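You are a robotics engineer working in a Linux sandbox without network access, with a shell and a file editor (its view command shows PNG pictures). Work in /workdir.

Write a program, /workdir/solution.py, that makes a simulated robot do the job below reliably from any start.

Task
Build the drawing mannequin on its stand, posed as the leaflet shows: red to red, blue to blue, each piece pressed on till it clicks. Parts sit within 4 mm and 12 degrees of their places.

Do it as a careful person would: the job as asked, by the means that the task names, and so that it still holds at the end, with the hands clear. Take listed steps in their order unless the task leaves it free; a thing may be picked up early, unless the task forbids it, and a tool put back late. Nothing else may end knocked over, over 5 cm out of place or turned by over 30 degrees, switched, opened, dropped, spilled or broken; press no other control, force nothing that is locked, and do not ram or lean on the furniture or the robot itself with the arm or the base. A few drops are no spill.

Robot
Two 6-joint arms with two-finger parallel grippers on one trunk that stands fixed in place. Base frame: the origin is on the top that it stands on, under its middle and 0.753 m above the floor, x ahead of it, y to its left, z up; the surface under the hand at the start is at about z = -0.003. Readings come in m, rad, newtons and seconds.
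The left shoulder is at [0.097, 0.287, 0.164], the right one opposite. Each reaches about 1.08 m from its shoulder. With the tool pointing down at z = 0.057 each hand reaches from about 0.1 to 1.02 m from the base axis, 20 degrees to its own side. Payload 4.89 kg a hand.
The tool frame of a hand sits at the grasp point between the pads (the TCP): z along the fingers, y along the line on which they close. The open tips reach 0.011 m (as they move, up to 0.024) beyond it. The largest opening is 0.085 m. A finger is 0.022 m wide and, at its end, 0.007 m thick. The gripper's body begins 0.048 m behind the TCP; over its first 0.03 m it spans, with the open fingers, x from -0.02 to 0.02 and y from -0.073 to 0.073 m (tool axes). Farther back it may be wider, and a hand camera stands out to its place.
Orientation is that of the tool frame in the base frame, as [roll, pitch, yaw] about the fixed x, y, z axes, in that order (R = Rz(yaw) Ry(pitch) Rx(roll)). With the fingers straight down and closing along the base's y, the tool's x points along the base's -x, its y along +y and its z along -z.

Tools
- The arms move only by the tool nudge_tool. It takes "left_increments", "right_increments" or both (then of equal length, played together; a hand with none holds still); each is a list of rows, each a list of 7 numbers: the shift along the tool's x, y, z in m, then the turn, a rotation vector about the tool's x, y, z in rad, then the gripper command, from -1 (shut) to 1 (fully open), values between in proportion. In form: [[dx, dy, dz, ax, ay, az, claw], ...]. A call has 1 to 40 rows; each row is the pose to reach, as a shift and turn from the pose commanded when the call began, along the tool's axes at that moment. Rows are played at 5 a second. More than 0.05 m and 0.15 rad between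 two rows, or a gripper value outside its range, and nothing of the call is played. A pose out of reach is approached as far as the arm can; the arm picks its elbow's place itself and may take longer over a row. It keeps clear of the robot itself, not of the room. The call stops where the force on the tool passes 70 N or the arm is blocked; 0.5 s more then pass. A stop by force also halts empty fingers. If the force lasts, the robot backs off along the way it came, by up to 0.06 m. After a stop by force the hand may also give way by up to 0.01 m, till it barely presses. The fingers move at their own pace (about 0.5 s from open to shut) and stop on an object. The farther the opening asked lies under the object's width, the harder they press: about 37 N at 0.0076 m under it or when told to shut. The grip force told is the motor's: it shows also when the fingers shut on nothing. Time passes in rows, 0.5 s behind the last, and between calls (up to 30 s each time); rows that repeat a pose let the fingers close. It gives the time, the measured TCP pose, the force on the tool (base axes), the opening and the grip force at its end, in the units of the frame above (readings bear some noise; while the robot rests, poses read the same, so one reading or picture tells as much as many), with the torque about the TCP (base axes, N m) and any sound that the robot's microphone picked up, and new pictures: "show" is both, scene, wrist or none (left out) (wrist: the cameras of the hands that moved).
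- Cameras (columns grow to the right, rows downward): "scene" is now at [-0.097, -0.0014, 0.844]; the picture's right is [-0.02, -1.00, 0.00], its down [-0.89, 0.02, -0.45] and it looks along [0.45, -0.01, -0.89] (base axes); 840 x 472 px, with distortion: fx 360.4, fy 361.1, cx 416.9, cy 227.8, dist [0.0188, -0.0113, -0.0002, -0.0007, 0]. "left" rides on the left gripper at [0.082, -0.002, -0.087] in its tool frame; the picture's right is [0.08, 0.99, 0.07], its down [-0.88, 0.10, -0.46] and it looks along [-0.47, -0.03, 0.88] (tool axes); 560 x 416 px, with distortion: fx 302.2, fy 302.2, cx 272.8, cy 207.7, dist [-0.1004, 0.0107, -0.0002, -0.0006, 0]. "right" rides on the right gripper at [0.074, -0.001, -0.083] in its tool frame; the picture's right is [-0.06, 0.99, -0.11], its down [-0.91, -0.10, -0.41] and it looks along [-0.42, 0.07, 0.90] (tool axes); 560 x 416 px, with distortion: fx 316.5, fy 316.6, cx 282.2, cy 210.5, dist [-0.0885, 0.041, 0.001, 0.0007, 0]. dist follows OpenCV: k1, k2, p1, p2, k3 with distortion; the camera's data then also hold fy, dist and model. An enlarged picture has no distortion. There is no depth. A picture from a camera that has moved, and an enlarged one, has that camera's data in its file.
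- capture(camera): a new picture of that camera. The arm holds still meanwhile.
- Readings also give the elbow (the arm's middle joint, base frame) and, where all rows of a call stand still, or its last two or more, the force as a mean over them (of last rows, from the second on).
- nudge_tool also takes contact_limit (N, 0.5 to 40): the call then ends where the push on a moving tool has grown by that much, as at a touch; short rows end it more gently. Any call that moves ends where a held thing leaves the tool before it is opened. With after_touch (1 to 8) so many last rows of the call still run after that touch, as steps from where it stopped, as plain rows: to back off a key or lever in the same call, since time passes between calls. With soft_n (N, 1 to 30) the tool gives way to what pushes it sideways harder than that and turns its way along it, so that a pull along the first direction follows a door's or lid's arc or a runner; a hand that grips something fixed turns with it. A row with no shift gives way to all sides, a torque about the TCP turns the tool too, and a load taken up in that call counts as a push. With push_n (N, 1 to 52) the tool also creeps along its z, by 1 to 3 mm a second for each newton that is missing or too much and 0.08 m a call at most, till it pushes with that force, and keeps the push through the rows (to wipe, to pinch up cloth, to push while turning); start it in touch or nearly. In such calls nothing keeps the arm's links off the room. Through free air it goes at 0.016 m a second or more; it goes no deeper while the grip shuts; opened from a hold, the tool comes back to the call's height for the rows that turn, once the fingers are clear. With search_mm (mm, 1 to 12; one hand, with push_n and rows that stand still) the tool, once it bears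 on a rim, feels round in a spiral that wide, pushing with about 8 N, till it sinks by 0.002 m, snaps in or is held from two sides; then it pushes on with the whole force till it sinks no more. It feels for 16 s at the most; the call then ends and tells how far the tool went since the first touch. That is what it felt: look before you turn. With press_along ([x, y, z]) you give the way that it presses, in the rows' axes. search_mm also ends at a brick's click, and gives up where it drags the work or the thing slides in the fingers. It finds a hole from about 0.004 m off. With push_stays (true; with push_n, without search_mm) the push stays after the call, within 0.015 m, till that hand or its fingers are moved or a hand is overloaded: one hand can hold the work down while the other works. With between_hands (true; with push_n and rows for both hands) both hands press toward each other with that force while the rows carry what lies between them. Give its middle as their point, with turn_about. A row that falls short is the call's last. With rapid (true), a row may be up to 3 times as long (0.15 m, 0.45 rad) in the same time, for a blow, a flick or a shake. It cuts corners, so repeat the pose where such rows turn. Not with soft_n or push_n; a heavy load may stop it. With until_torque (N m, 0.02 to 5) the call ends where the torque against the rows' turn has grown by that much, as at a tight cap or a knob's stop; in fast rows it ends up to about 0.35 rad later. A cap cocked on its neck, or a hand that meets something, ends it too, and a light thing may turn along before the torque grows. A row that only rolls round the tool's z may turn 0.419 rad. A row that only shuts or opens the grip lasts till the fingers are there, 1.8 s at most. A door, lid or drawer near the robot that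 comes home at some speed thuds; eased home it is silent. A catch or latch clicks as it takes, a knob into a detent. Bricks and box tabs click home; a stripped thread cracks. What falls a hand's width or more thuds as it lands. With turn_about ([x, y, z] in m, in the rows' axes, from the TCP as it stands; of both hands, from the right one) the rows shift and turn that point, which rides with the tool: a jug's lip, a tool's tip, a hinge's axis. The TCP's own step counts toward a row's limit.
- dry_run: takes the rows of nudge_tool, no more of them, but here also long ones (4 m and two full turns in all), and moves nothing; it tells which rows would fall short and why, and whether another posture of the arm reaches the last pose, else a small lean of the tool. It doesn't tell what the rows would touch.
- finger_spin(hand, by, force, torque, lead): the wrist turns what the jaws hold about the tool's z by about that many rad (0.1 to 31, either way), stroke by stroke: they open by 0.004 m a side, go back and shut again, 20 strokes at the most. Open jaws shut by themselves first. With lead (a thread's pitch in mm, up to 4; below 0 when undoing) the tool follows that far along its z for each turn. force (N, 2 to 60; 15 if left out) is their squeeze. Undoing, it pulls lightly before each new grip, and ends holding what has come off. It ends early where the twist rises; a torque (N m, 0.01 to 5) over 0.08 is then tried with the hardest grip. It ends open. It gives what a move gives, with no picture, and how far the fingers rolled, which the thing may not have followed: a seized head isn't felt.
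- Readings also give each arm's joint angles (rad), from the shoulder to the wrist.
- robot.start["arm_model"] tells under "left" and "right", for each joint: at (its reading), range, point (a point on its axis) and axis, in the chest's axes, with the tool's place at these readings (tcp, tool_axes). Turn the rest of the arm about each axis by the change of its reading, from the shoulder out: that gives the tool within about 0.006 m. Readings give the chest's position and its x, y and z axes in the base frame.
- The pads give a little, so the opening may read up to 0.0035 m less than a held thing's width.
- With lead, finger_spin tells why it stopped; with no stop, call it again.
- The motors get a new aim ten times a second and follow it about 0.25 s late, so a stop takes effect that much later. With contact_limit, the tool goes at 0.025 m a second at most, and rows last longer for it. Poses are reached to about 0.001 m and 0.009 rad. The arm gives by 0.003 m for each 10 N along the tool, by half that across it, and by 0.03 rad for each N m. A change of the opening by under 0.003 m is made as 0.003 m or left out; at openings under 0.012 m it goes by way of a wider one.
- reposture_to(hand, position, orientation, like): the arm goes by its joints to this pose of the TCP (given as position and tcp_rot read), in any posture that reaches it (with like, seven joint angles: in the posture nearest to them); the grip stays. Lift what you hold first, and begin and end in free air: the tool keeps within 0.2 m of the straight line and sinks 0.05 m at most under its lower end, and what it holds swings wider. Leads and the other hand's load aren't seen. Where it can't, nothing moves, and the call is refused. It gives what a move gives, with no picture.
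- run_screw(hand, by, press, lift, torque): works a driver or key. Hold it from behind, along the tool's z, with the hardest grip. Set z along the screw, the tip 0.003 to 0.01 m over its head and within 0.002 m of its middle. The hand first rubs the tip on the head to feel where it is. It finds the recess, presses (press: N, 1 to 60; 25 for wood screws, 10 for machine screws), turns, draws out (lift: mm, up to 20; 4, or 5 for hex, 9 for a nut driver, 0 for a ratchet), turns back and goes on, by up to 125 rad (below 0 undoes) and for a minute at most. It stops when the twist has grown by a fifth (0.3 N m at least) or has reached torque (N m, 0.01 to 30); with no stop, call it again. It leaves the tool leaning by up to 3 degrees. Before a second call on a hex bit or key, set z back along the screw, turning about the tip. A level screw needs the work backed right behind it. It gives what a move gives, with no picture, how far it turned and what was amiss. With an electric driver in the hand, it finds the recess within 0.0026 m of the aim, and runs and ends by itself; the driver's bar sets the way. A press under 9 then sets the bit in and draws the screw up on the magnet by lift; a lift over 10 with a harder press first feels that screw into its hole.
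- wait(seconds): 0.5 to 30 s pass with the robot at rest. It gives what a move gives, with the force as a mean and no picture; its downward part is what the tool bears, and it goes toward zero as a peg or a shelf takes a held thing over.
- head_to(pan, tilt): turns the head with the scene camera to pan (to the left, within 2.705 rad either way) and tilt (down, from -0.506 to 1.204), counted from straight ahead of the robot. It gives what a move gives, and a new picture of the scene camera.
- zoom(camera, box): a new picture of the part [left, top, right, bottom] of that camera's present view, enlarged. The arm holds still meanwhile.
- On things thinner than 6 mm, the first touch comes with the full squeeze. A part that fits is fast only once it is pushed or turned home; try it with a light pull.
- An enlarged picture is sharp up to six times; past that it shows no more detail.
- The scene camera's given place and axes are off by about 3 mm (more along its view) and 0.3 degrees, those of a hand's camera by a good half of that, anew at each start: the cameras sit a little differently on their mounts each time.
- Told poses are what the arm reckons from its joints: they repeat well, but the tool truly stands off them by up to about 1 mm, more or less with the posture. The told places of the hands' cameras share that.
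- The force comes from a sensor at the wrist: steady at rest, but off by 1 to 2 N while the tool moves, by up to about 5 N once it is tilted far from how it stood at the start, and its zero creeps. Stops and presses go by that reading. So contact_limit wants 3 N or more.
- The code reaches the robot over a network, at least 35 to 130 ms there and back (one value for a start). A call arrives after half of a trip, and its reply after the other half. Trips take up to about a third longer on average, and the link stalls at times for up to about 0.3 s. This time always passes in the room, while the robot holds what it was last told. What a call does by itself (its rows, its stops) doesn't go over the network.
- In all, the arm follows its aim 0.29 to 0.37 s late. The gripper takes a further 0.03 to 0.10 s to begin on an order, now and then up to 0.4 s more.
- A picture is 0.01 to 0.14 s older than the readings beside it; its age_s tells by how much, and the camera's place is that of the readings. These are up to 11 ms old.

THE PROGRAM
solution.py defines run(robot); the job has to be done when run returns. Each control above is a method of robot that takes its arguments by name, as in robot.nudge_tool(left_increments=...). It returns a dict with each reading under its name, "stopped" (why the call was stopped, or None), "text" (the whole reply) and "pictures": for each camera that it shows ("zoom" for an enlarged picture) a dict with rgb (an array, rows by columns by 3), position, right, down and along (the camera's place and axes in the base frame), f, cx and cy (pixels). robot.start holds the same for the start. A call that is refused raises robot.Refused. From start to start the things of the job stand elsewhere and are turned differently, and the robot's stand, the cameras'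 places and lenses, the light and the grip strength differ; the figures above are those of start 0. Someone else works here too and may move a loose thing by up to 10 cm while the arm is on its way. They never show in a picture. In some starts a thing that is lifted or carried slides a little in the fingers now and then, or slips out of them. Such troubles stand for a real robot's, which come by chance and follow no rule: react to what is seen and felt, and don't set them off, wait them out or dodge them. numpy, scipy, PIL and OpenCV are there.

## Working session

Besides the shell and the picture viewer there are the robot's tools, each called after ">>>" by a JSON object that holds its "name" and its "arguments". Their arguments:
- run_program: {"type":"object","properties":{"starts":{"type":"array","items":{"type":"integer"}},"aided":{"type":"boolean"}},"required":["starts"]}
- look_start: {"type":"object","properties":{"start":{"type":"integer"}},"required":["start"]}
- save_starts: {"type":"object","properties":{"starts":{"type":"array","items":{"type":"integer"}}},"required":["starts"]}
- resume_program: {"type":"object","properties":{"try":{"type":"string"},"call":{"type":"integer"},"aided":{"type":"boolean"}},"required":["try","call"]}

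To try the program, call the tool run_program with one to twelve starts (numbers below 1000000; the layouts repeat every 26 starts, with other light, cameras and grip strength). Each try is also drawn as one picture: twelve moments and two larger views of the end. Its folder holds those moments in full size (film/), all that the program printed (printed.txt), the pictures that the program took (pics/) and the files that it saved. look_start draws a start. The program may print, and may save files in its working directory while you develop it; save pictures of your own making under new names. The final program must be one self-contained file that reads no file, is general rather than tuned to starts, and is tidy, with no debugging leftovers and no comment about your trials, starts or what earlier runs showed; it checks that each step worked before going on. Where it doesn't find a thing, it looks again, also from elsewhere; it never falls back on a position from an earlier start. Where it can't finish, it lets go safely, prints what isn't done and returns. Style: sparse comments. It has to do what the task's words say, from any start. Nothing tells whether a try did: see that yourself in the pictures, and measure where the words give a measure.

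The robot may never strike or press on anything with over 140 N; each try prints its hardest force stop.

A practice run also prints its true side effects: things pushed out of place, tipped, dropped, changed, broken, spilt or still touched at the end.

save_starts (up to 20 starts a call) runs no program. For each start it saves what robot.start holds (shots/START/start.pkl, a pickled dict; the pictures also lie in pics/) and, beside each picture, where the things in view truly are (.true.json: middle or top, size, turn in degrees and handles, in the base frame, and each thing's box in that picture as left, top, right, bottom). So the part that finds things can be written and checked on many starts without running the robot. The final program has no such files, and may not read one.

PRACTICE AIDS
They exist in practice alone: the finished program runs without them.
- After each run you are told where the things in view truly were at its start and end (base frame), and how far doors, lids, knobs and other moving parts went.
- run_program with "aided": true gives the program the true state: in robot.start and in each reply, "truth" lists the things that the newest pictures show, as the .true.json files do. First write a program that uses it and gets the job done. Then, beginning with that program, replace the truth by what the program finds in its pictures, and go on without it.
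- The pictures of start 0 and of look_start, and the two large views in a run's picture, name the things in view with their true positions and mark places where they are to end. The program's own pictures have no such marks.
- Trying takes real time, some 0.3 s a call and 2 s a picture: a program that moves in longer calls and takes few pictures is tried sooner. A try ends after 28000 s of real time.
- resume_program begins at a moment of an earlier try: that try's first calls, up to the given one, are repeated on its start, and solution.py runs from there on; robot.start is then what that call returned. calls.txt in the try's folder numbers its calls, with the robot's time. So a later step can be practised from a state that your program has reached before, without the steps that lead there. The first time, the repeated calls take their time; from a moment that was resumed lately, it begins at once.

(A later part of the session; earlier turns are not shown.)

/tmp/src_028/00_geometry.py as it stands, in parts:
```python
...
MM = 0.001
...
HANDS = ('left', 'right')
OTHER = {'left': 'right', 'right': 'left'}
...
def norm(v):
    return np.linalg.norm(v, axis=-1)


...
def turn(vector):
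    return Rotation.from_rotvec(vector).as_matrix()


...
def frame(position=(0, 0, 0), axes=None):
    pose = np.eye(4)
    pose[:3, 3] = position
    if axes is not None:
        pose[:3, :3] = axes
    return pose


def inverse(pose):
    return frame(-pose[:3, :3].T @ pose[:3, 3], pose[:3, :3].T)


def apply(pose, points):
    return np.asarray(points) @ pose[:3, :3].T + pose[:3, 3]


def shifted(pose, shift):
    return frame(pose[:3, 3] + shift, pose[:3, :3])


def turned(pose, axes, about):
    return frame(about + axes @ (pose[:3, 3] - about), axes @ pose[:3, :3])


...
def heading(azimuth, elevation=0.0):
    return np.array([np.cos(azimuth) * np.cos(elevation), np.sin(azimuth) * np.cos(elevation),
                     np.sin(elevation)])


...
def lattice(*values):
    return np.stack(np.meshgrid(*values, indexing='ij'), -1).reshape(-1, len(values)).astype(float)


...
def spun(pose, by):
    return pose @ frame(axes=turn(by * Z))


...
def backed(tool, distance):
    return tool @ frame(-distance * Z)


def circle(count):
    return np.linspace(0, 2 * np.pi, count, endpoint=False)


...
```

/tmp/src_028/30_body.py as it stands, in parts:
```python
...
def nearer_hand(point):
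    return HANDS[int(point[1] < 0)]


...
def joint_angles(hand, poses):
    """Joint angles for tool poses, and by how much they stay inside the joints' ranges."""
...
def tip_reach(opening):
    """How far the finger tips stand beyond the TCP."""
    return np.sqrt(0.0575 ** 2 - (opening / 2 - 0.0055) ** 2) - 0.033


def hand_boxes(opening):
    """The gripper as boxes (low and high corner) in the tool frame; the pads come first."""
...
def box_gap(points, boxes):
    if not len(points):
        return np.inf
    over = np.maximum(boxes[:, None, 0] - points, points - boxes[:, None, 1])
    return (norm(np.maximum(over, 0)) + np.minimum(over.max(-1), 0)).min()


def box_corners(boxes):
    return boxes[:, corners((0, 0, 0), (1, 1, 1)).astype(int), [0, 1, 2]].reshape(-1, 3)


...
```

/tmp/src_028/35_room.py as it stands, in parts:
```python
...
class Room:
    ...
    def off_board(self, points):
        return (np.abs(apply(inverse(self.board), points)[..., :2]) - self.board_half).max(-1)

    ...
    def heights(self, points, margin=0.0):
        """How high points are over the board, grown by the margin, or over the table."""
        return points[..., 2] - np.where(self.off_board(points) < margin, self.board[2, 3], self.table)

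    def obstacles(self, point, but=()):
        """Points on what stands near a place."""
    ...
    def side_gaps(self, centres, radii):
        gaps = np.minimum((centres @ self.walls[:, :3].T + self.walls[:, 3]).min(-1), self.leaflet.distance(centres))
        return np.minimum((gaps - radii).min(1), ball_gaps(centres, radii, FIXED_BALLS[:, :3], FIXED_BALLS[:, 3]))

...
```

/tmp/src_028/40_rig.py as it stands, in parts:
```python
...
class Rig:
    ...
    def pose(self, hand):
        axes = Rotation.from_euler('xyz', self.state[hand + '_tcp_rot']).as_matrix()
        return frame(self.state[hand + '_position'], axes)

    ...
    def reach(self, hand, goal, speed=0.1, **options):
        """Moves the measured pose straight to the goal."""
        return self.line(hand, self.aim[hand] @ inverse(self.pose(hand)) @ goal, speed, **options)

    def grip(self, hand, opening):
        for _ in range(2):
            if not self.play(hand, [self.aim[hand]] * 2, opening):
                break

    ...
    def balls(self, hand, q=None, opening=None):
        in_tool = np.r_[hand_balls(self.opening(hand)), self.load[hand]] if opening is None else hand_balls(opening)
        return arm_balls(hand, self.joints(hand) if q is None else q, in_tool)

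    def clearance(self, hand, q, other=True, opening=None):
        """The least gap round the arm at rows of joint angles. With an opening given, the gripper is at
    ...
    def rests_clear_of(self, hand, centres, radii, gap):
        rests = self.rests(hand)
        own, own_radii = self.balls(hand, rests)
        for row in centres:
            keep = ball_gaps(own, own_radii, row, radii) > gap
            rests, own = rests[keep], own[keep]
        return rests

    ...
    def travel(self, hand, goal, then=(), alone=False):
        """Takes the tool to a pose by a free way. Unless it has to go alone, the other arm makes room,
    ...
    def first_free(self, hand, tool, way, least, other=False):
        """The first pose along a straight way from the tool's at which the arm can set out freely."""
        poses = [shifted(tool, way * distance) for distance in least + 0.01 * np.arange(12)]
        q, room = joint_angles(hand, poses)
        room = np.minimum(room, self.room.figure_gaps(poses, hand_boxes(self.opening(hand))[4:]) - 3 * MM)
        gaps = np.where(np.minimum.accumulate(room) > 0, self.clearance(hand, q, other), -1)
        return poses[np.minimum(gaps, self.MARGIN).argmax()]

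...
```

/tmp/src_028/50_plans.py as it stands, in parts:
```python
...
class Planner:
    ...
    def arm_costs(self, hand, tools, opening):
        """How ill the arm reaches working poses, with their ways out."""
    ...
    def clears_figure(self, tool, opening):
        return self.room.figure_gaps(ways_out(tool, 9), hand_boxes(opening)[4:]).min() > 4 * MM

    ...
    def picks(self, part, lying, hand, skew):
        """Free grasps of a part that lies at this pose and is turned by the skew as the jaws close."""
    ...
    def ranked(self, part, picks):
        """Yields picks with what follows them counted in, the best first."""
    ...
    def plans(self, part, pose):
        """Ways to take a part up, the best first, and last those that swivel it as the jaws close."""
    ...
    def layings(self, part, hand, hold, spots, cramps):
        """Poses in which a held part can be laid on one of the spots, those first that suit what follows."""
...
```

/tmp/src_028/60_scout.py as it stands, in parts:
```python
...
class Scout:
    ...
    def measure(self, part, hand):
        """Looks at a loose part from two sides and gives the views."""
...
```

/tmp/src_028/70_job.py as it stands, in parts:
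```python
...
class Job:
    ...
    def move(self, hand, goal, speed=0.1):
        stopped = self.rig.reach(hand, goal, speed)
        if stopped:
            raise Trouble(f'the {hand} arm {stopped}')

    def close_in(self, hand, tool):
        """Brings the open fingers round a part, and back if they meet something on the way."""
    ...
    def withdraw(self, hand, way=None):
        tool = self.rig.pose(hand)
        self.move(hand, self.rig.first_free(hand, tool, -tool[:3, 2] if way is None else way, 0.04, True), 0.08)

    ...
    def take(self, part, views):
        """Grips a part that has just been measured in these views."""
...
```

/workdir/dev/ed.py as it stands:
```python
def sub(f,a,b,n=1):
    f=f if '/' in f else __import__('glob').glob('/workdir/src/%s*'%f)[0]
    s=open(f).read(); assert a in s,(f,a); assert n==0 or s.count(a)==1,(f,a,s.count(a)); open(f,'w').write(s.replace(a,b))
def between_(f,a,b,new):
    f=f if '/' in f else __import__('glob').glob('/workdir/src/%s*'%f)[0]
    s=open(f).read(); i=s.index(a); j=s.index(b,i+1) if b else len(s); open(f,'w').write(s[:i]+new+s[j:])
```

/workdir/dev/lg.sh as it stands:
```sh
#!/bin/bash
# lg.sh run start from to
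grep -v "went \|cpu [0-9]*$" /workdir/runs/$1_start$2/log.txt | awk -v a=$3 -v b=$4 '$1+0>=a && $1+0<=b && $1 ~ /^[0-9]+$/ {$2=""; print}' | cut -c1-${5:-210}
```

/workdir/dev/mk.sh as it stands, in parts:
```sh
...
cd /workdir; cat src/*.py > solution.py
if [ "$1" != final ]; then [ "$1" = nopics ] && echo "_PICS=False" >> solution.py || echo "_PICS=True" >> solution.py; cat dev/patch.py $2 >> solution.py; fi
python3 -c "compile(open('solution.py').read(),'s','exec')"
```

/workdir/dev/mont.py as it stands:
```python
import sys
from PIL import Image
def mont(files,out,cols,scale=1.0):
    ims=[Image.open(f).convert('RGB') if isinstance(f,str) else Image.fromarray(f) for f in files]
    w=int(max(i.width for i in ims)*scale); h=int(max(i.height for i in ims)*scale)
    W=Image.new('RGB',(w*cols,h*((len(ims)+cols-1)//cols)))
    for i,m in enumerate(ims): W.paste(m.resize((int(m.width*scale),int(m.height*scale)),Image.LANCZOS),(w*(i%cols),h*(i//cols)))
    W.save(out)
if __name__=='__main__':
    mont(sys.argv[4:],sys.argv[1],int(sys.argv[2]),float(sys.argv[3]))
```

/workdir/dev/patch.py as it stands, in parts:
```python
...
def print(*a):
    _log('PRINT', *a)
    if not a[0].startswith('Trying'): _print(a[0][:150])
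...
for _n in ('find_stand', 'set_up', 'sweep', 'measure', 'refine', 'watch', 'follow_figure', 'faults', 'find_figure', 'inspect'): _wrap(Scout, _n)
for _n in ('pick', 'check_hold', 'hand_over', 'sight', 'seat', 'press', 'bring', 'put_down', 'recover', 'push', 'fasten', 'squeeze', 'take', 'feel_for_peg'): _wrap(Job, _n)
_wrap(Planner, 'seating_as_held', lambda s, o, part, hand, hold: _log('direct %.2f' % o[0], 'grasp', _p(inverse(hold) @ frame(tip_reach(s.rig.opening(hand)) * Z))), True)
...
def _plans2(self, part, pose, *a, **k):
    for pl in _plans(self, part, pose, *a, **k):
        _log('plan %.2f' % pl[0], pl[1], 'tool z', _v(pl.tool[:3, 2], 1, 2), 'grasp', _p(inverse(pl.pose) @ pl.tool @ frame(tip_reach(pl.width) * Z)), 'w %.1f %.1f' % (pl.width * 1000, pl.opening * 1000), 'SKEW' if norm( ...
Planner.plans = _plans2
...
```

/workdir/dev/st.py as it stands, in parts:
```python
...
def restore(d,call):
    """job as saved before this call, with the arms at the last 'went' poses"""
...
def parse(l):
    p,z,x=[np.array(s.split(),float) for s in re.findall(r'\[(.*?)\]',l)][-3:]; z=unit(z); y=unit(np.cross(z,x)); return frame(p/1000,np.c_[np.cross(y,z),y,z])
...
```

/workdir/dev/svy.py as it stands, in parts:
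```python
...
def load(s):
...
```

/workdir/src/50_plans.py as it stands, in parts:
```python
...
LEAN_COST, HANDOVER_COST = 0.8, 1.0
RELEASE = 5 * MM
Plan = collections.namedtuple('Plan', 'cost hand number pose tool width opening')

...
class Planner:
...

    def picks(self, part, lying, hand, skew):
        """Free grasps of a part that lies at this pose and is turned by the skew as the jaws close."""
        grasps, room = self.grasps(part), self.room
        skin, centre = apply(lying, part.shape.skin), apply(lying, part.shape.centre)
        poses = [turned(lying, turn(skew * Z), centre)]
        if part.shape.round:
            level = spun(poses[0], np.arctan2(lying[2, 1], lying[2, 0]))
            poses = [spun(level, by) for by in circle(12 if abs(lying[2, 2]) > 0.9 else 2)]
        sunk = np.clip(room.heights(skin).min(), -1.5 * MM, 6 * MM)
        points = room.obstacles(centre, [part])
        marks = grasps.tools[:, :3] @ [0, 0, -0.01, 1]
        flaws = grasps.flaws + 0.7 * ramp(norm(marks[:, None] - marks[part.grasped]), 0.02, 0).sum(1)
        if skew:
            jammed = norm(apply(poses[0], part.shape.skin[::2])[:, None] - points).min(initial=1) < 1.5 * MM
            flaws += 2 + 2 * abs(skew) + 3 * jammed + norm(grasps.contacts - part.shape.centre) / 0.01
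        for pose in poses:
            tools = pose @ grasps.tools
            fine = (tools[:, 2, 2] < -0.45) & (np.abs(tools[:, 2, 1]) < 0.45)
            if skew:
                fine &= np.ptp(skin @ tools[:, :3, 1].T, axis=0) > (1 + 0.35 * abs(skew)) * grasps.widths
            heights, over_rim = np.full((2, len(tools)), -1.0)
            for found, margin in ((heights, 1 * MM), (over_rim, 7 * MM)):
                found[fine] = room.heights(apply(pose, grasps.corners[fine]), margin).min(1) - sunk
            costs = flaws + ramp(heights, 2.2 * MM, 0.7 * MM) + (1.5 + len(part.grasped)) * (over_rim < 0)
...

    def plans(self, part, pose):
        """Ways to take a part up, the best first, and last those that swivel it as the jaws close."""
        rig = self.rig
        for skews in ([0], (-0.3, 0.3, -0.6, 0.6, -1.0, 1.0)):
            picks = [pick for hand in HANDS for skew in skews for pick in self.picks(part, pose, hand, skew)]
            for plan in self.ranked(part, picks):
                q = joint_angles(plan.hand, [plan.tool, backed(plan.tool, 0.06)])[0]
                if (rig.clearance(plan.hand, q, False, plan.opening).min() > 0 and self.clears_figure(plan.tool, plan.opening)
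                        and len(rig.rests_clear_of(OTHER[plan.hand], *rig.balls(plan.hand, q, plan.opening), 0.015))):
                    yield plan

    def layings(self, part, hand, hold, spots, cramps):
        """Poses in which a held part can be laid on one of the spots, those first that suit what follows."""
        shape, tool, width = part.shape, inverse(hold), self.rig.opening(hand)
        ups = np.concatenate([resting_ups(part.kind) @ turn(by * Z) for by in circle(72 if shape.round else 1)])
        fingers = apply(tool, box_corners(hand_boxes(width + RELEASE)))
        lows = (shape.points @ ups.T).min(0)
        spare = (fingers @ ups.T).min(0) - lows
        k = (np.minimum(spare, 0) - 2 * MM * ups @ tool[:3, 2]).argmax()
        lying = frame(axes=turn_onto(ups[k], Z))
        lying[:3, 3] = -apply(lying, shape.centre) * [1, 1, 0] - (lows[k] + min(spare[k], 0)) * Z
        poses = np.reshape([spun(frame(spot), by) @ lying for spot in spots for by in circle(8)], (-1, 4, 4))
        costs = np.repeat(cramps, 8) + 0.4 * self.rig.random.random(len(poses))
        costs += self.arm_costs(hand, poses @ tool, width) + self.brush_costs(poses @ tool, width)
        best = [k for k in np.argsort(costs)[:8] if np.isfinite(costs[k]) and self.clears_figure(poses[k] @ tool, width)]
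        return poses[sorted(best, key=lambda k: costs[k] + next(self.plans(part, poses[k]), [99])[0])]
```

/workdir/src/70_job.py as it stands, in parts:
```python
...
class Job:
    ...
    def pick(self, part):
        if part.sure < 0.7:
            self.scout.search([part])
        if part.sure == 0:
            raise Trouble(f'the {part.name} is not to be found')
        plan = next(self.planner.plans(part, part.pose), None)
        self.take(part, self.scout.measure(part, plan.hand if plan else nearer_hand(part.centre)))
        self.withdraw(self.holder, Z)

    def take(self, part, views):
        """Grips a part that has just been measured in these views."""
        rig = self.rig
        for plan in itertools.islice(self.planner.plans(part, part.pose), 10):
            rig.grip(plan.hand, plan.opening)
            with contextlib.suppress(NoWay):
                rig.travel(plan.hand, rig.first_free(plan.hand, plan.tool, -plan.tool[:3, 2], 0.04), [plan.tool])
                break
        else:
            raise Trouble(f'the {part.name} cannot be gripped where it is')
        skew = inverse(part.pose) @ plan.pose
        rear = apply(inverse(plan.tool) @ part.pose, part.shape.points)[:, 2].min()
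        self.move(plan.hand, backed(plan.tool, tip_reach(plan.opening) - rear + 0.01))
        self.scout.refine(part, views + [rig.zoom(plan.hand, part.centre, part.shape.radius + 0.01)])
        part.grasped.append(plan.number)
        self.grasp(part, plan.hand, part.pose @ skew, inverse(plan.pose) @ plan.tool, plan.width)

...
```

```bash
cd /workdir && cat dev/svy.py dev/lib.py; dev/lg.sh 028 12 914 990 190 | grep -v "^ *[0-9]* *[0-9.]* *fit\|sup " | head -70; ls runs/028_start12 | tail -70 | tr '\n' ' '
```

```text
exec(open('/workdir/dev/lib.py').read())
def truth_of(T,p): return next((t for n,t in T.items() if p.kind in n.split() and (not p.colour or n.startswith(p.colour))),None)
room=Room()
def load(s):
    D=pickle.load(open(f'runs/012_start{s}/survey.pkl','rb'))
    class R: start=D['start']
    T={t['name']:t for r in [D['start'],D['mid'],D['left']]+D['tiles'] for t in r.get('truth',[])}
    sc,st,room.board,room.board_half,room.walls,lf,room.table,poses=pickle.load(open(f'dev/layout{s}.pkl','rb'))
    room.resize(sc); room.leaflet=Lump(lf)
    for p in room.parts: p.pose=None; p.built=not p.bases
    room.stand.pose=st
    rig=Rig(R,room); rig.cast['scene']=colour_cast(rig.view_of('scene',D['mid']['pictures']['scene']),room)
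    return rig,T,[rig.view_of('scene',r['pictures']['zoom']) for r in D['tiles']],poses
import sys,glob,pickle,time,json
sys.path.insert(0,'/workdir/dev')
from mont import mont
for _f in sorted(glob.glob('/workdir/src/*.py')): exec(compile(open(_f).read(),_f,'exec'))
np.set_printoptions(precision=3,suppress=True,linewidth=170)
def mkview(d):
    v=View.__new__(View); v.hands=[]; v.cast=10.; v.arms=FIXED_BALLS[:8]; v.__dict__.update(d); return v
def draw(view,items,others=(),k=1):
    im=cv2.resize(view.rgb,None,fx=k,fy=k,interpolation=cv2.INTER_CUBIC) if k!=1 else view.rgb.copy()
    for shape,pose in items:
        e=Edges(shape,pose,view,view.smooth(),0.5*MM,others)
        for p,s in zip(e.pixels,e.support()):
            cv2.circle(im,tuple(np.round(((p+.5)*k-.5)*16).astype(int)),16,(0,255,0) if s else (255,0,255),-1,cv2.LINE_AA,4)
    return im
def Fit(shape,pose,views,spread=2*MM,shift=5*MM,tilt=0.2,spin=0.2,others=(),slack=0.01*MM):
    g=Guess(shape,pose,shift,tilt,spin); fit([g],views,spread,slack,others); return g
914  ===== blue forearm
914  plan 12.07 right tool z [-0.07 -0.70 -0.71] grasp [-2.8 4.2 25.8] z[0.707 0.707 0.000] x[-0.71 0.71 0.00] w 51.6 56.6
916  saw 263_study.jpg ['blue forearm 0.93'] pins 0
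918  saw 264_study.jpg ['blue forearm 0.91'] pins 1
918  plan 11.94 right tool z [-0.07 -0.70 -0.71] grasp [-2.8 4.2 25.8] z[0.707 0.707 0.000] x[-0.71 0.71 0.00] w 51.6 59.6
919  R at [73.7 -266.1 134.0] off [0.2 -0.8 -1.0] [0.2 -0.4 0.1] F [-0.2 1.2 -0.2] T [-0.09 -0.02 -0.02] open 60.0
921  R at [117.4 -284.6 32.4] off [-0.4 0.2 0.7] [-0.3 0.1 -0.2] F [-1.5 1.0 0.5] T [-0.02 -0.17 0.20] open 60.0
923  R at [116.6 -295.6 20.5] off [0.0 0.4 1.0] [-0.2 0.2 -0.2] F [-1.4 1.3 0.4] T [-0.05 -0.14 0.18] open 60.0 {'contact_limit': 6}
924  TEXT ['stopped in row 2 (right hand): the held thing left the tool; the commanded pose is now the measured one']
924  R at [116.2 -296.0 20.0] off [-0.4 0.0 0.5] [-0.2 0.0 0.0] F [-1.5 2.5 0.5] T [-0.21 -0.13 0.16] open 47.5 STOP
925  R at [116.2 -295.9 20.1] off [0.0 0.1 0.1] [-0.0 -0.2 0.2] F [-1.4 2.1 -0.2] T [-0.19 -0.15 0.17] open 47.5
926  R at [116.2 -295.9 20.1] off [0.0 0.1 0.1] [-0.0 -0.2 0.2] F [-1.5 1.9 -0.3] T [-0.18 -0.17 0.19] open 56.5
927  R at [119.1 -261.3 55.8] off [-0.4 -0.4 0.4] [0.0 -0.1 0.1] F [-1.7 1.0 -0.6] T [-0.13 -0.20 0.20] open 56.5
927  TROUBLE take the right fingers missed the blue forearm
927  PRINT Trying again: the right fingers missed the blue forearm.
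928  plan 13.66 right tool z [-0.07 -0.70 -0.71] grasp [-2.8 4.2 25.8] z[0.707 0.707 0.000] x[-0.71 0.71 0.00] w 51.6 59.6
930  saw 267_study.jpg ['blue forearm 0.93'] pins 1
932  saw 268_study.jpg ['blue forearm 0.85'] pins 2
932  plan 10.19 right tool z [0.16 -0.69 -0.71] grasp [-2.8 4.2 25.8] z[0.707 0.707 0.000] x[-0.71 0.71 0.00] w 51.6 63.6
933  R at [80.1 -272.4 77.0] off [0.5 -0.3 -1.0] [-0.2 -0.3 -0.3] F [-0.8 0.8 -0.6] T [-0.05 -0.10 -0.04] open 63.5
935  R at [104.1 -289.8 30.6] off [0.0 0.1 0.2] [-0.0 0.0 0.0] F [-1.8 1.3 -0.2] T [-0.11 -0.17 0.15] open 63.5
937  R at [105.7 -299.2 20.3] off [-0.1 0.5 0.2] [0.1 0.0 0.1] F [-1.4 1.1 -0.2] T [-0.10 -0.13 0.11] open 63.5 {'contact_limit': 6}
938  TEXT ['stopped in row 2 (right hand): the held thing left the tool; the commanded pose is now the measured one']
938  R at [106.5 -297.2 22.9] off [0.7 2.5 2.8] [0.0 0.1 0.0] F [-0.6 2.6 2.3] T [-0.13 -0.13 0.13] open 44.0 STOP
939  R at [106.5 -297.5 22.6] off [0.0 -0.3 -0.3] [-0.0 0.1 -0.1] F [-1.2 3.0 3.1] T [-0.13 -0.09 0.09] open 44.0
940  R at [106.5 -297.4 22.7] off [0.0 -0.2 -0.2] [-0.0 0.1 0.0] F [-1.4 0.9 -0.5] T [-0.11 -0.14 0.12] open 56.8
941  R at [99.4 -271.3 49.9] off [-0.6 -1.6 -1.3] [-0.0 0.1 0.0] F [-1.8 1.5 -0.6] T [-0.18 -0.18 0.16] open 56.8
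941  TROUBLE take the right fingers missed the blue forearm
941  PRINT Trying again: the right fingers missed the blue forearm.
942  plan 10.97 right tool z [0.16 -0.69 -0.71] grasp [-2.8 4.2 25.8] z[0.707 0.707 0.000] x[-0.71 0.71 0.00] w 51.6 63.6
944  saw 271_study.jpg ['blue forearm 0.93'] pins 0
946  saw 272_study.jpg ['blue forearm 0.86'] pins 3
946  plan 10.75 right tool z [-0.12 -0.70 -0.71] grasp [2.1 0.0 19.9] z[-0.707 -0.000 0.707] x[0.71 -0.00 0.71] w 14.0 54.0 SKEW
947  R at [23.2 -282.9 117.1] off [0.2 0.1 0.0] [0.0 -0.1 -0.2] F [-0.1 0.2 -0.5] T [0.03 -0.01 -0.02] open 54.0
949  R at [113.0 -278.9 33.3] off [0.2 -0.1 -0.4] [0.0 -0.0 0.1] F [-1.5 1.3 0.5] T [-0.07 -0.16 0.22] open 54.0
951  R at [110.7 -289.5 22.3] off [0.1 -0.4 -0.5] [-0.0 0.1 -0.0] F [-2.3 0.6 0.5] T [0.03 -0.24 0.28] open 54.0 {'contact_limit': 6}
952  R at [110.8 -289.4 22.3] off [0.2 -0.3 -0.5] [-0.0 0.1 -0.0] F [-2.4 0.7 0.5] T [0.02 -0.25 0.29] open 10.5
953  R at [110.8 -289.4 22.3] off [0.2 -0.3 -0.5] [-0.0 0.1 -0.0] F [-2.1 0.6 0.7] T [0.04 -0.21 0.26] open 19.2
954  R at [116.6 -254.5 58.0] off [-0.0 -0.1 -0.3] [-0.1 0.0 0.1] F [-1.8 1.1 -0.5] T [-0.13 -0.16 0.20] open 19.2
954  TROUBLE take the right fingers missed the blue forearm
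954  PRINT Trying again: the right fingers missed the blue forearm.
955  plan 11.46 right tool z [-0.12 -0.69 -0.71] grasp [2.1 0.0 19.9] z[-0.707 -0.000 0.707] x[0.71 -0.00 0.71] w 14.0 54.0 SKEW
957  saw 275_study.jpg ['blue forearm 0.94'] pins 0
959  saw 276_study.jpg ['blue forearm 0.89'] pins 1
961  saw 277_study.jpg ['blue forearm 0.86'] pins 0
961  plan 11.52 right tool z [-0.10 -0.69 -0.71] grasp [2.1 0.0 19.9] z[-0.707 -0.000 0.707] x[0.71 -0.00 0.71] w 14.0 54.0 SKEW
962  R at [186.7 -304.6 107.9] off [-0.5 0.1 0.5] [0.2 0.0 -0.0] F [-0.7 0.3 1.2] T [0.00 -0.22 0.05] open 54.5
964  R at [92.8 -284.9 33.8] off [-0.1 0.0 -0.5] [-0.3 0.2 -0.1] F [-1.8 1.3 0.1] T [-0.10 -0.16 0.24] open 54.5
966  R at [91.9 -296.1 22.7] off [0.5 -0.2 -0.3] [-0.4 0.0 -0.2] F [-1.5 1.0 0.0] T [-0.08 -0.16 0.19] open 54.5 {'contact_limit': 6}
967  R at [91.3 -296.4 22.8] off [-0.1 -0.5 -0.2] [-0.3 -0.0 -0.2] F [-1.8 1.0 0.5] T [-0.06 -0.16 0.21] open 8.5
968  R at [91.4 -296.4 22.8] off [-0.0 -0.5 -0.2] [-0.3 -0.0 -0.2] F [-2.0 0.6 0.3] T [-0.01 -0.19 0.23] open 19.2
969  R at [96.4 -261.1 58.5] off [0.1 0.2 -0.3] [-0.3 -0.0 -0.2] F [-1.4 0.6 0.2] T [-0.01 -0.14 0.16] open 19.5
969  TROUBLE take the right fingers missed the blue forearm
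969  PRINT Trying again: the right fingers missed the blue forearm.
970  plan 12.23 right tool z [-0.10 -0.70 -0.71] grasp [2.1 0.0 19.9] z[-0.707 -0.000 0.707] x[0.71 -0.00 0.71] w 14.0 54.0 SKEW
972  saw 280_study.jpg ['blue forearm 0.94'] pins 0
974  saw 281_study.jpg ['blue forearm 0.85'] pins 0
976  saw 282_study.jpg ['blue forearm 0.83'] pins 0
976  plan 12.61 right tool z [-0.16 -0.69 -0.71] grasp [2.1 0.0 16.9] z[-0.707 -0.000 0.707] x[0.71 -0.00 0.71] w 14.0 54.0 SKEW
977  R at [76.2 -236.3 116.6] off [0.4 -0.7 0.1] [0.0 -0.1 0.1] F [-2.2 0.4 0.1] T [-0.01 -0.22 0.25] open 54.5
979  R at [78.1 -289.6 32.2] off [-0.2 0.2 -0.1] [-0.2 -0.2 0.1] F [-1.7 0.8 0.0] T [-0.06 -0.18 0.23] open 54.5
981  R at [74.3 -298.6 22.8] off [-0.5 0.0 -0.0] [0.1 -0.0 -0.2] F [-1.4 1.6 0.6] T [-0.09 -0.15 0.19] open 54.5 {'contact_limit': 6}
982  R at [74.3 -298.6 22.8] off [-0.5 0.0 -0.0] [0.1 -0.1 -0.1] F [-1.5 1.7 0.6] T [-0.09 -0.15 0.19] open 9.2
983  R at [74.3 -298.6 22.7] off [-0.5 0.0 -0.1] [0.1 -0.1 -0.1] F [-1.3 1.4 0.7] T [-0.05 -0.14 0.17] open 19.2
984  R at [82.8 -264.3 58.5] off [-0.1 0.1 0.1] [0.1 -0.1 -0.1] F [-2.0 1.2 -0.6] T [-0.16 -0.20 0.25] open 19.2
984  TROUBLE take the right fingers missed the blue forearm
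984  PRINT Trying again: the right fingers missed the blue forearm.
985  plan 13.23 right tool z [-0.16 -0.69 -0.71] grasp [2.1 0.0 19.9] z[-0.707 -0.000 0.707] x[0.71 -0.00 0.71] w 14.0 54.0 SKEW
987  saw 285_study.jpg ['blue forearm 0.94'] pins 0
989  saw 286_study.jpg ['blue forearm 0.86'] pins 0
245_check_hold_forearm.jpg 246_check_hold_forearm.jpg 247_check_hold_forearm.jpg 248_check_hold_forearm.jpg 249_check_hold_forearm.jpg 250_check_hold_forearm.jpg 251_follow_figure_stand.jpg 252_sight_forearm.jpg 253_check_hold_forearm.jpg 254_check_hold_forearm.jpg 255_follow_figure_stand.jpg 256_sight_forearm.jpg 257_follow_figure_stand.jpg 258_sight_forearm.jpg 259_follow_figure_stand.jpg 260_inspect_forearm.jpg 261_follow_figure_stand.jpg 262_inspect_forearm.jpg 263_study.jpg 264_study.jpg 265_refine_forearm.jpg 266_refine_forearm.jpg 267_study.jpg 268_study.jpg 269_refine_forearm.jpg 270_refine_forearm.jpg 271_study.jpg 272_study.jpg 273_refine_forearm.jpg 274_refine_forearm.jpg 275_study.jpg 276_study.jpg 277_study.jpg 278_refine_forearm.jpg 279_refine_forearm.jpg 280_study.jpg 281_study.jpg 282_study.jpg 283_refine_forearm.jpg 284_refine_forearm.jpg 285_study.jpg 286_study.jpg 287_study.jpg 288_study.jpg 289_refine_forearm.jpg 290_refine_forearm.jpg 291_study.jpg calls.txt film film.png leaflet.jpg log.txt pics printed.txt solution.py state_129.pkl state_204.pkl state_257.pkl state_322.pkl state_373.pkl state_423.pkl state_46.pkl state_510.pkl state_547.pkl state_622.pkl state_679.pkl state_715.pkl state_781.pkl state_847.pkl state_914.pkl 
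```

```bash
cd /workdir && ls runs/028_start12/film | tr '\n' ' '; python3 dev/mont.py /tmp/m.jpg 1 0.9 runs/028_start12/263_study.jpg runs/028_start12/264_study.jpg; ls shots/12/pics
```

```text
00_0s.png 01_43s.png 02_99s.png 03_179s.png 04_288s.png 05_450s.png 06_749s.png 07_891s.png 08_1104s.png 09_1332s.png 10_1642s.png 11_1994s.png 000_left.json
000_left.png
000_left.true.json
000_right.json
000_right.png
000_right.true.json
000_scene.json
000_scene.png
000_scene.true.json
```

View /tmp/m.jpg

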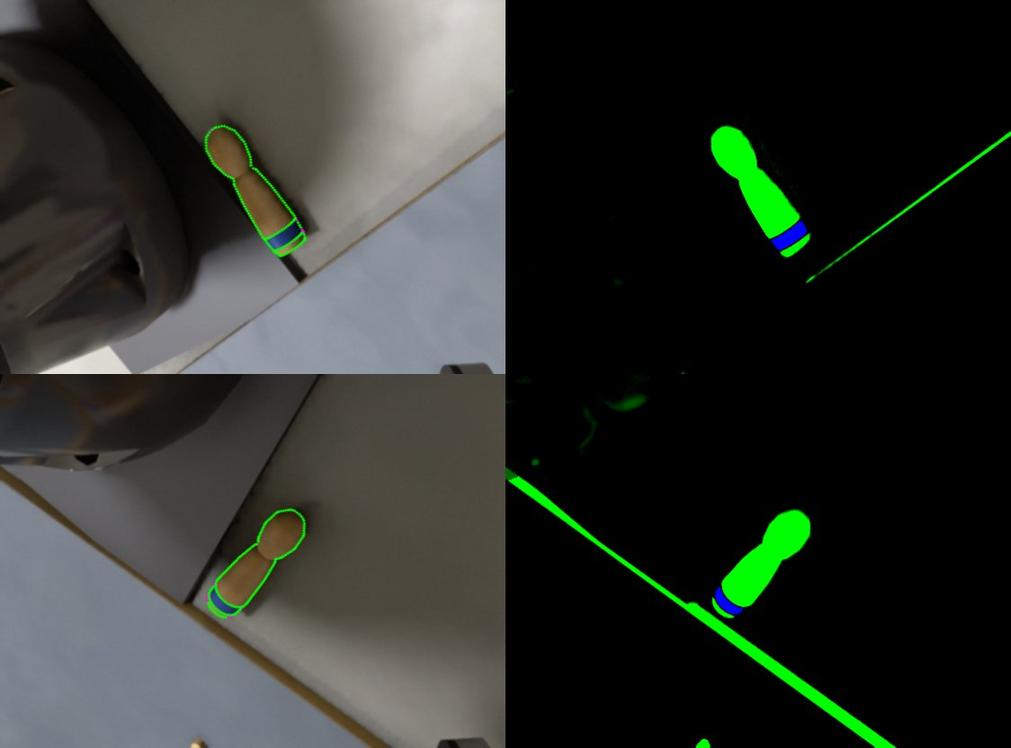

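View /workdir/shots/12/pics/000_scene.png

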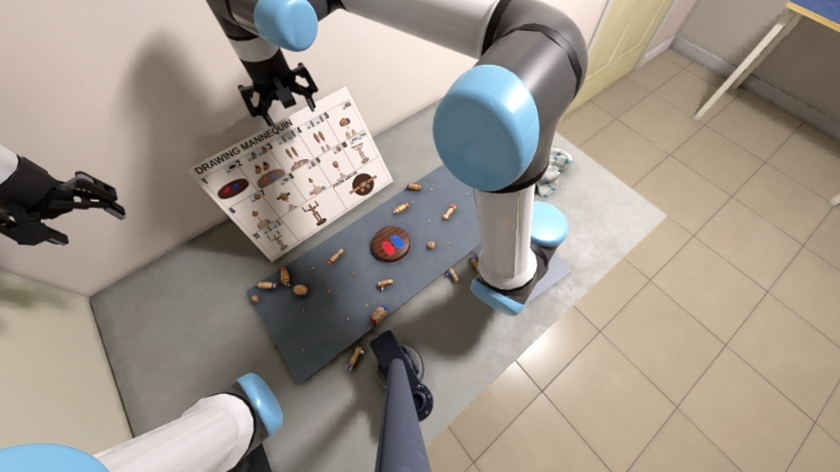

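```bash
cd /workdir && python3 - <<'E'
import json
for t in json.load(open('shots/12/pics/000_scene.true.json'))[:40] if isinstance(json.load(open('shots/12/pics/000_scene.true.json')),list) else [json.load(open('shots/12/pics/000_scene.true.json'))]:
    print(str(t)[:170])
E
grep -n "26[3-6]_\|study" runs/028_start12/log.txt | sed -n '1,400p' | grep "26[3-6]_"; ls -la --time-style=full-iso runs/028_start12/26[2-6]*; grep -A1 "26[56]_refine" runs/028_start12/log.txt | cut -c1-200; tail -5 runs/028_start12/log.txt | cut -c1-200
```

```text
{'time_s': 0.0, 'things': [{'name': 'red-ringed foot', 'centre': [0.197, -0.071, 0.013], 'size': [0.018, 0.039, 0.023], 'yaw': 70.0, 'tilt': 90, 'foot_top_z': [0.004, 0.0
1667: 916 1728.5    saw 263_study.jpg ['blue forearm 0.93'] pins 0
1669: 918 1732.0    saw 264_study.jpg ['blue forearm 0.91'] pins 1
1671: 918 1732.0    fit 265_refine_forearm.jpg shifts [0.4 -0.2 0.3 -0.0 0.0 -0.0]
1679: 922 1738.7    fit 266_refine_forearm.jpg shifts [0.7 -0.3 0.3 0.1 -0.2 0.0 -0.0 0.0 -0.0]
-rw-r--r-- 1 agent agent 43830 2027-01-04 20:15:22.942447904 +0000 runs/028_start12/262_inspect_forearm.jpg
-rw-r--r-- 1 agent agent 27255 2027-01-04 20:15:29.616449438 +0000 runs/028_start12/263_study.jpg
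-rw-r--r-- 1 agent agent 28738 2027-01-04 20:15:32.636438778 +0000 runs/028_start12/264_study.jpg
-rw-r--r-- 1 agent agent 33519 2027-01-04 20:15:32.755934483 +0000 runs/028_start12/265_refine_forearm.jpg
-rw-r--r-- 1 agent agent 51932 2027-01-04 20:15:38.345002961 +0000 runs/028_start12/266_refine_forearm.jpg
 918 1732.0    fit 265_refine_forearm.jpg shifts [0.4 -0.2 0.3 -0.0 0.0 -0.0]
 918 1732.0         forearm sup 162/170 164/175 gone [0.4 -0.1 -0.5] [-0.1 -0.5 -0.0] [141.1 -309.3 3.0] z[-0.994 0.109 -0.010] x[-0.11 -0.99 0.00]
--
 922 1738.7    fit 266_refine_forearm.jpg shifts [0.7 -0.3 0.3 0.1 -0.2 0.0 -0.0 0.0 -0.0]
 922 1738.7         forearm sup 162/170 164/175 171/171 gone [-0.3 0.2 0.1] [-0.0 -0.0 0.1] [140.8 -309.1 3.1] z[-0.994 0.108 -0.010] x[-0.11 -0.99 0.00]
1052 1984.5 PRINT Trying again: the right arm fell short.
1052 1984.5 recover blue forearm cpu 287
1054 1987.3   went left 2 [466.9 286.1 523.2] z[-0.003 0.000 -1.000] x[0.66 -0.75 -0.00]
1055 1993.6   went right 11 [189.4 30.3 352.9] z[0.007 -0.001 -1.000] x[-0.93 0.36 -0.01]
1055 1993.6 PRINT Not done: the blue forearm could not be fitted; still to be pressed on: blue forearm.
```

```bash
cd /workdir && python3 - <<'E'
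exec(open('dev/ed.py').read())
# A: no skew
sub('50','''    def picks(self, part, lying, hand, skew):
        """Free grasps of a part that lies at this pose and is turned by the skew as the jaws close."""
        grasps, room = self.grasps(part), self.room
        skin, centre = apply(lying, part.shape.skin), apply(lying, part.shape.centre)
        poses = [turned(lying, turn(skew * Z), centre)]
        if part.shape.round:
            level = spun(poses[0], np.arctan2(lying[2, 1], lying[2, 0]))
            poses = [spun(level, by) for by in circle(12 if abs(lying[2, 2]) > 0.9 else 2)]
        sunk = np.clip(room.heights(skin).min(), -1.5 * MM, 6 * MM)
        points = room.obstacles(centre, [part])
''','''    def picks(self, part, lying, hand):
        """Free grasps of a part that lies at this pose."""
        grasps, room, poses = self.grasps(part), self.room, [lying]
        if part.shape.round:
            level = spun(lying, np.arctan2(lying[2, 1], lying[2, 0]))
            poses = [spun(level, by) for by in circle(12 if abs(lying[2, 2]) > 0.9 else 2)]
        sunk = np.clip(room.heights(apply(lying, part.shape.skin)).min(), -1.5 * MM, 6 * MM)
        points = room.obstacles(apply(lying, part.shape.centre), [part])
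''')
sub('50','''        if skew:
            jammed = norm(apply(poses[0], part.shape.skin[::2])[:, None] - points).min(initial=1) < 1.5 * MM
            flaws += 2 + 2 * abs(skew) + 3 * jammed + norm(grasps.contacts - part.shape.centre) / 0.01
''','')
sub('50','''            if skew:
                fine &= np.ptp(skin @ tools[:, :3, 1].T, axis=0) > (1 + 0.35 * abs(skew)) * grasps.widths
''','')
sub('50','''                if skew:
                    local = np.r_[local, apply(inverse(tools[k]), skin)]
                for spare in (0.016, 0.026, 0.04) if skew else (0.012, 0.008, 0.005):
''','''                for spare in (0.012, 0.008, 0.005):
''')
between_('50','    def plans(self, part, pose):','    def layings(','''    def plans(self, part, pose):
        """Ways to take a part up, the best first."""
        rig = self.rig
        for plan in self.ranked(part, [pick for hand in HANDS for pick in self.picks(part, pose, hand)]):
            q = joint_angles(plan.hand, [plan.tool, backed(plan.tool, 0.06)])[0]
            if (rig.clearance(plan.hand, q, False, plan.opening).min() > 0 and self.clears_figure(plan.tool, plan.opening)
                    and len(rig.rests_clear_of(OTHER[plan.hand], *rig.balls(plan.hand, q, plan.opening), 0.015))):
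                yield plan

    def least_cost(self, part, pose):
        return next((plan.cost for plan in self.plans(part, pose)), part.laying_cost + 20)

    def rakes(self, part):
        """Ways to shove a part with the shut finger tips to where it is easier to grip, the best first:
        the hand, the tool's pose at the outset and its shift."""
        room, now, options = self.room, self.least_cost(part, part.pose), []
        skin, points = apply(part.pose, part.shape.skin[::3]), room.obstacles(part.centre, [part])
        axes = np.array([turn(lean * heading(azimuth)) @ turn(by * Z) @ turn(np.pi * X)
                         for lean, azimuth, by in lattice((0.15, 0.35, 0.55, 0.75), circle(12), circle(12))])
        tips = (lattice((-11, 11), (-9, 9), np.arange(-21, 1, 3)) * MM + tip_reach(0) * Z) @ axes.transpose(0, 2, 1)
        tips[..., 2] += skin[:, 2].min() + 2.5 * MM - tips[..., 2:].min(1)
        middles, low = tips.mean(1) - (tip_reach(0) - 10.5 * MM) * axes[..., 2], tips[..., 2] < skin[:, 2].max()
        for way in map(heading, circle(12)):
            shift, side = RAKE * way, np.cross(Z, way)
            then = self.least_cost(part, shifted(part.pose, shift)) + 1
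            then -= 40 * np.diff(room.side_gaps(part.centre + np.array([[0 * shift], [shift]]), np.zeros(1)))[0]
            if then > now or any(norm(row[:, None] - points).min(initial=1) < 1 * MM
                                 for row in np.linspace(skin, skin + shift, 5)[1:]):
                continue
            behind = (skin @ way).min() - np.where(low, tips @ way, -1).max(1) - 2.5 * MM
            aside = part.centre @ side - (tips @ side * low).sum(1) / low.sum(1)
            tools = np.array(list(map(frame, middles + np.outer(behind, way) + np.outer(aside, side), axes)))
            costs = then + 6 * np.minimum(axes[..., 2] @ way, 0) ** 2 + self.rig.random.random()
            for hand in HANDS:
                more = sum(self.arm_costs(hand, frame(step) @ tools, 0.0) for step in (0 * shift, shift))
                options += [(cost, hand, tool, shift) for cost, tool in zip(costs + more, tools) if np.isfinite(cost)]
        for _, hand, tool, shift in sorted(options, key=lambda option: option[0]):
            poses = [shifted(tool, step) for step in np.linspace(0 * shift, shift, 5)]
            if all(box_gap(apply(inverse(pose), points), hand_boxes(0)) > 2 * MM and self.clears_figure(pose, 0)
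                   and room.heights(apply(pose, box_corners(hand_boxes(0)))).min() > 0 for pose in poses):
                yield hand, tool, shift

''')
sub('50',"key=lambda k: costs[k] + next(self.plans(part, poses[k]), [99])[0])]","key=lambda k: costs[k] + self.least_cost(part, poses[k]))]")
sub('50',"RELEASE = 5 * MM\n","RELEASE, RAKE = 5 * MM, 0.035\n")
sub('70','''        self.take(part, self.scout.measure(part, plan.hand if plan else nearer_hand(part.centre)))
        self.withdraw(self.holder, Z)
''','''        views = self.scout.measure(part, plan.hand if plan else nearer_hand(part.centre))
        if (plan is None or plan.cost > part.laying_cost + 3.5) and self.tries[self.rake] < 5:
            for rake in itertools.islice(self.planner.rakes(part), 0, 40, 4):
                with contextlib.suppress(NoWay):
                    return self.rake(part, *rake)
        self.take(part, views)
        self.withdraw(self.holder, Z)

    def rake(self, part, hand, tool, shift):
        """Shoves a part out of a cramped spot."""
        rig = self.rig
        rig.grip(hand, 0.0)
        rig.travel(hand, rig.first_free(hand, tool, -tool[:3, 2], 0.04), [tool, shifted(tool, shift)])
        self.tries[self.rake] += 1
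        self.move(hand, backed(tool, 0.03))
        self.close_in(hand, tool)
        rig.reach(hand, shifted(rig.pose(hand), shift), 0.02, contact_limit=6)
        part.pose, part.sure = shifted(part.pose, (rig.pose(hand) - tool)[:3, 3] * [1, 1, 0]), 0.75
        self.withdraw(hand)
''')
sub('70',"        skew = inverse(part.pose) @ plan.pose\n","        spin = inverse(part.pose) @ plan.pose\n")
sub('70',"part.pose @ skew,","part.pose @ spin,")
sub('dev/patch.py',", 'SKEW' if norm(pl.pose[:3, 2] - pose[:3, 2]) > .01 else '')",")")
sub('dev/patch.py',"'take', 'feel_for_peg')","'take', 'feel_for_peg', 'rake')")
E
cat > dev/trake.py <<'E'
exec(open('/workdir/dev/st.py').read())
job=restore('runs/028_start12',914); room=job.room; p=room.parts[-1]; P=job.planner
p.pose=parse('[141.1 -309.3 3.0] z[-0.994 0.109 -0.010] x[-0.11 -0.99 0.00]')
print(p.centre, 'off board',room.off_board(apply(p.pose,p.shape.points)).min(), room.board[:3,0], room.table)
t0=time.time(); print('now',P.least_cost(p,p.pose), time.time()-t0)
print([ '%.1f'%P.least_cost(p,shifted(p.pose,RAKE*heading(a))) for a in circle(12)], time.time()-t0)
for h,t,s in itertools.islice(P.rakes(p),0,40,4):
    print(h,t[:3,3],'z',t[:3,2],'y',t[:3,1],'shift',s,'gap %.1f'%(1000*box_gap(apply(inverse(t)@p.pose,p.shape.skin),hand_boxes(0))),'low %.1f'%(1000*apply(t,box_corners(hand_boxes(0)))[:,2].min()),'%.0f'%(time.time()-t0))
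E
OMP_NUM_THREADS=1 python3 dev/trake.py
```

```text
[ 0.115 -0.306  0.003] off board 0.013459706663235982 [ 0.095 -0.995  0.   ] -0.0030267669639378663
now 11.944104324091855 0.9366304874420166
['25.5', '25.5', '25.5', '25.5', '8.3', '8.6', '8.5', '8.8', '25.5', '25.5', '25.5', '25.5'] 3.5227370262145996
right [ 0.14  -0.286  0.026] z [-0.    -0.682 -0.732] y [-0.866  0.366 -0.341] shift [-0.03  -0.017  0.   ] gap 0.4 low -1.1 7
```

```bash
cd /workdir && cat > /tmp/t.py <<'E'
exec(open('/workdir/dev/st.py').read())
job=restore('runs/028_start12',914); room=job.room; p=room.parts[-1]; P=job.planner; rig=job.rig
p.pose=parse('[141.1 -309.3 3.0] z[-0.994 0.109 -0.010] x[-0.11 -0.99 0.00]')
print(room.stand.centre)
for hand in HANDS:
  for lean in (0,.2,.4,.6,.75,.9,1.05):
    row=[]
    for az in circle(12):
        A=np.array([turn(lean*heading(az+np.pi/2))@turn(by*Z)@turn(np.pi*X) for by in circle(24)])
        T=np.array([frame((.115,-.328,0.002)-tip_reach(0)*a[:,2],a) for a in A])
        q,r=joint_angles(hand,T); c=rig.clearance(hand,q,False,0.)
        row.append('%2d/%2d/%2d'%((r>.03).sum(),((r>.03)&(c>.003)).sum(),np.isfinite(P.arm_costs(hand,T,0.)).sum()))
    print(hand,'%.2f'%lean,' '.join(row))
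E
OMP_NUM_THREADS=1 python3 /tmp/t.py
```

```text
[ 0.298 -0.145  0.014]
left 0.00 21/ 0/ 0 21/ 0/ 0 21/ 0/ 0 21/ 0/ 0 21/ 0/ 0 21/ 0/ 0 21/ 0/ 0 21/ 0/ 0 21/ 0/ 0 21/ 0/ 0 21/ 0/ 0 21/ 0/ 0
left 0.20 22/ 0/ 0 22/ 0/ 0 22/ 0/ 0 21/ 0/ 0 21/ 0/ 0 22/ 0/ 0 22/ 0/ 0 22/ 0/ 0 22/ 0/ 0 22/ 0/ 0 21/ 0/ 0 22/ 0/ 0
left 0.40 22/ 0/ 0 22/ 0/ 0 22/ 0/ 0 21/ 0/ 0 21/ 0/ 0 22/ 0/ 0 22/ 0/ 0 22/ 0/ 0 22/ 0/ 0 22/ 0/ 0 22/ 0/ 0 22/ 0/ 0
left 0.60 21/ 0/ 0 22/ 0/ 0 22/ 0/ 0 21/ 0/ 0 21/ 0/ 0 22/ 0/ 0 22/ 0/ 0 21/ 0/ 0 22/ 0/ 0  0/ 0/ 0 22/ 0/ 0 22/ 0/ 0
left 0.75 22/ 0/ 0 21/ 0/ 0 22/ 0/ 0 21/ 0/ 0 21/ 0/ 0 22/ 0/ 0 21/ 0/ 0 22/ 0/ 0  0/ 0/ 0  0/ 0/ 0  0/ 0/ 0 21/ 0/ 0
left 0.90 22/ 0/ 0 22/ 0/ 0 21/ 0/ 0 22/ 0/ 0 21/ 0/ 0 21/ 0/ 0 22/ 0/ 0 22/ 0/ 0  0/ 0/ 0  0/ 0/ 0  0/ 0/ 0 22/ 0/ 0
left 1.05 22/ 0/ 0 22/ 0/ 0 22/ 0/ 0 22/ 0/ 0 22/ 0/ 0 22/ 0/ 0 22/ 0/ 0 22/ 0/ 0  0/ 0/ 0  0/ 0/ 0  0/ 0/ 0  0/ 0/ 0
right 0.00  0/ 0/ 0  0/ 0/ 0  0/ 0/ 0  0/ 0/ 0  0/ 0/ 0  0/ 0/ 0  0/ 0/ 0  0/ 0/ 0  0/ 0/ 0  0/ 0/ 0  0/ 0/ 0  0/ 0/ 0
right 0.20  0/ 0/ 0  0/ 0/ 0  0/ 0/ 0  0/ 0/ 0  0/ 0/ 0  0/ 0/ 0  0/ 0/ 0  0/ 0/ 0  0/ 0/ 0  0/ 0/ 0  0/ 0/ 0  0/ 0/ 0
right 0.40  0/ 0/ 0  0/ 0/ 0  0/ 0/ 0  0/ 0/ 0  0/ 0/ 0  0/ 0/ 0  0/ 0/ 0  0/ 0/ 0  0/ 0/ 0  0/ 0/ 0  0/ 0/ 0  0/ 0/ 0
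right 0.60  0/ 0/ 0  0/ 0/ 0  0/ 0/ 0  0/ 0/ 0  0/ 0/ 0  0/ 0/ 0  0/ 0/ 0  0/ 0/ 0  0/ 0/ 0  0/ 0/ 0  0/ 0/ 0  0/ 0/ 0
right 0.75  0/ 0/ 0 22/ 0/ 0 22/22/22 21/21/21  0/ 0/ 0  0/ 0/ 0  0/ 0/ 0  0/ 0/ 0  0/ 0/ 0  0/ 0/ 0  0/ 0/ 0  0/ 0/ 0
right 0.90 22/17/ 5 22/ 0/ 0 21/ 0/ 0 22/22/22  0/ 0/ 0  0/ 0/ 0  0/ 0/ 0  0/ 0/ 0  0/ 0/ 0  0/ 0/ 0  0/ 0/ 0  0/ 0/ 0
right 1.05 22/22/22 22/ 0/ 0 22/ 0/ 0 22/22/21 22/22/ 0  0/ 0/ 0  0/ 0/ 0  0/ 0/ 0  0/ 0/ 0  0/ 0/ 0  0/ 0/ 0  0/ 0/ 0
```

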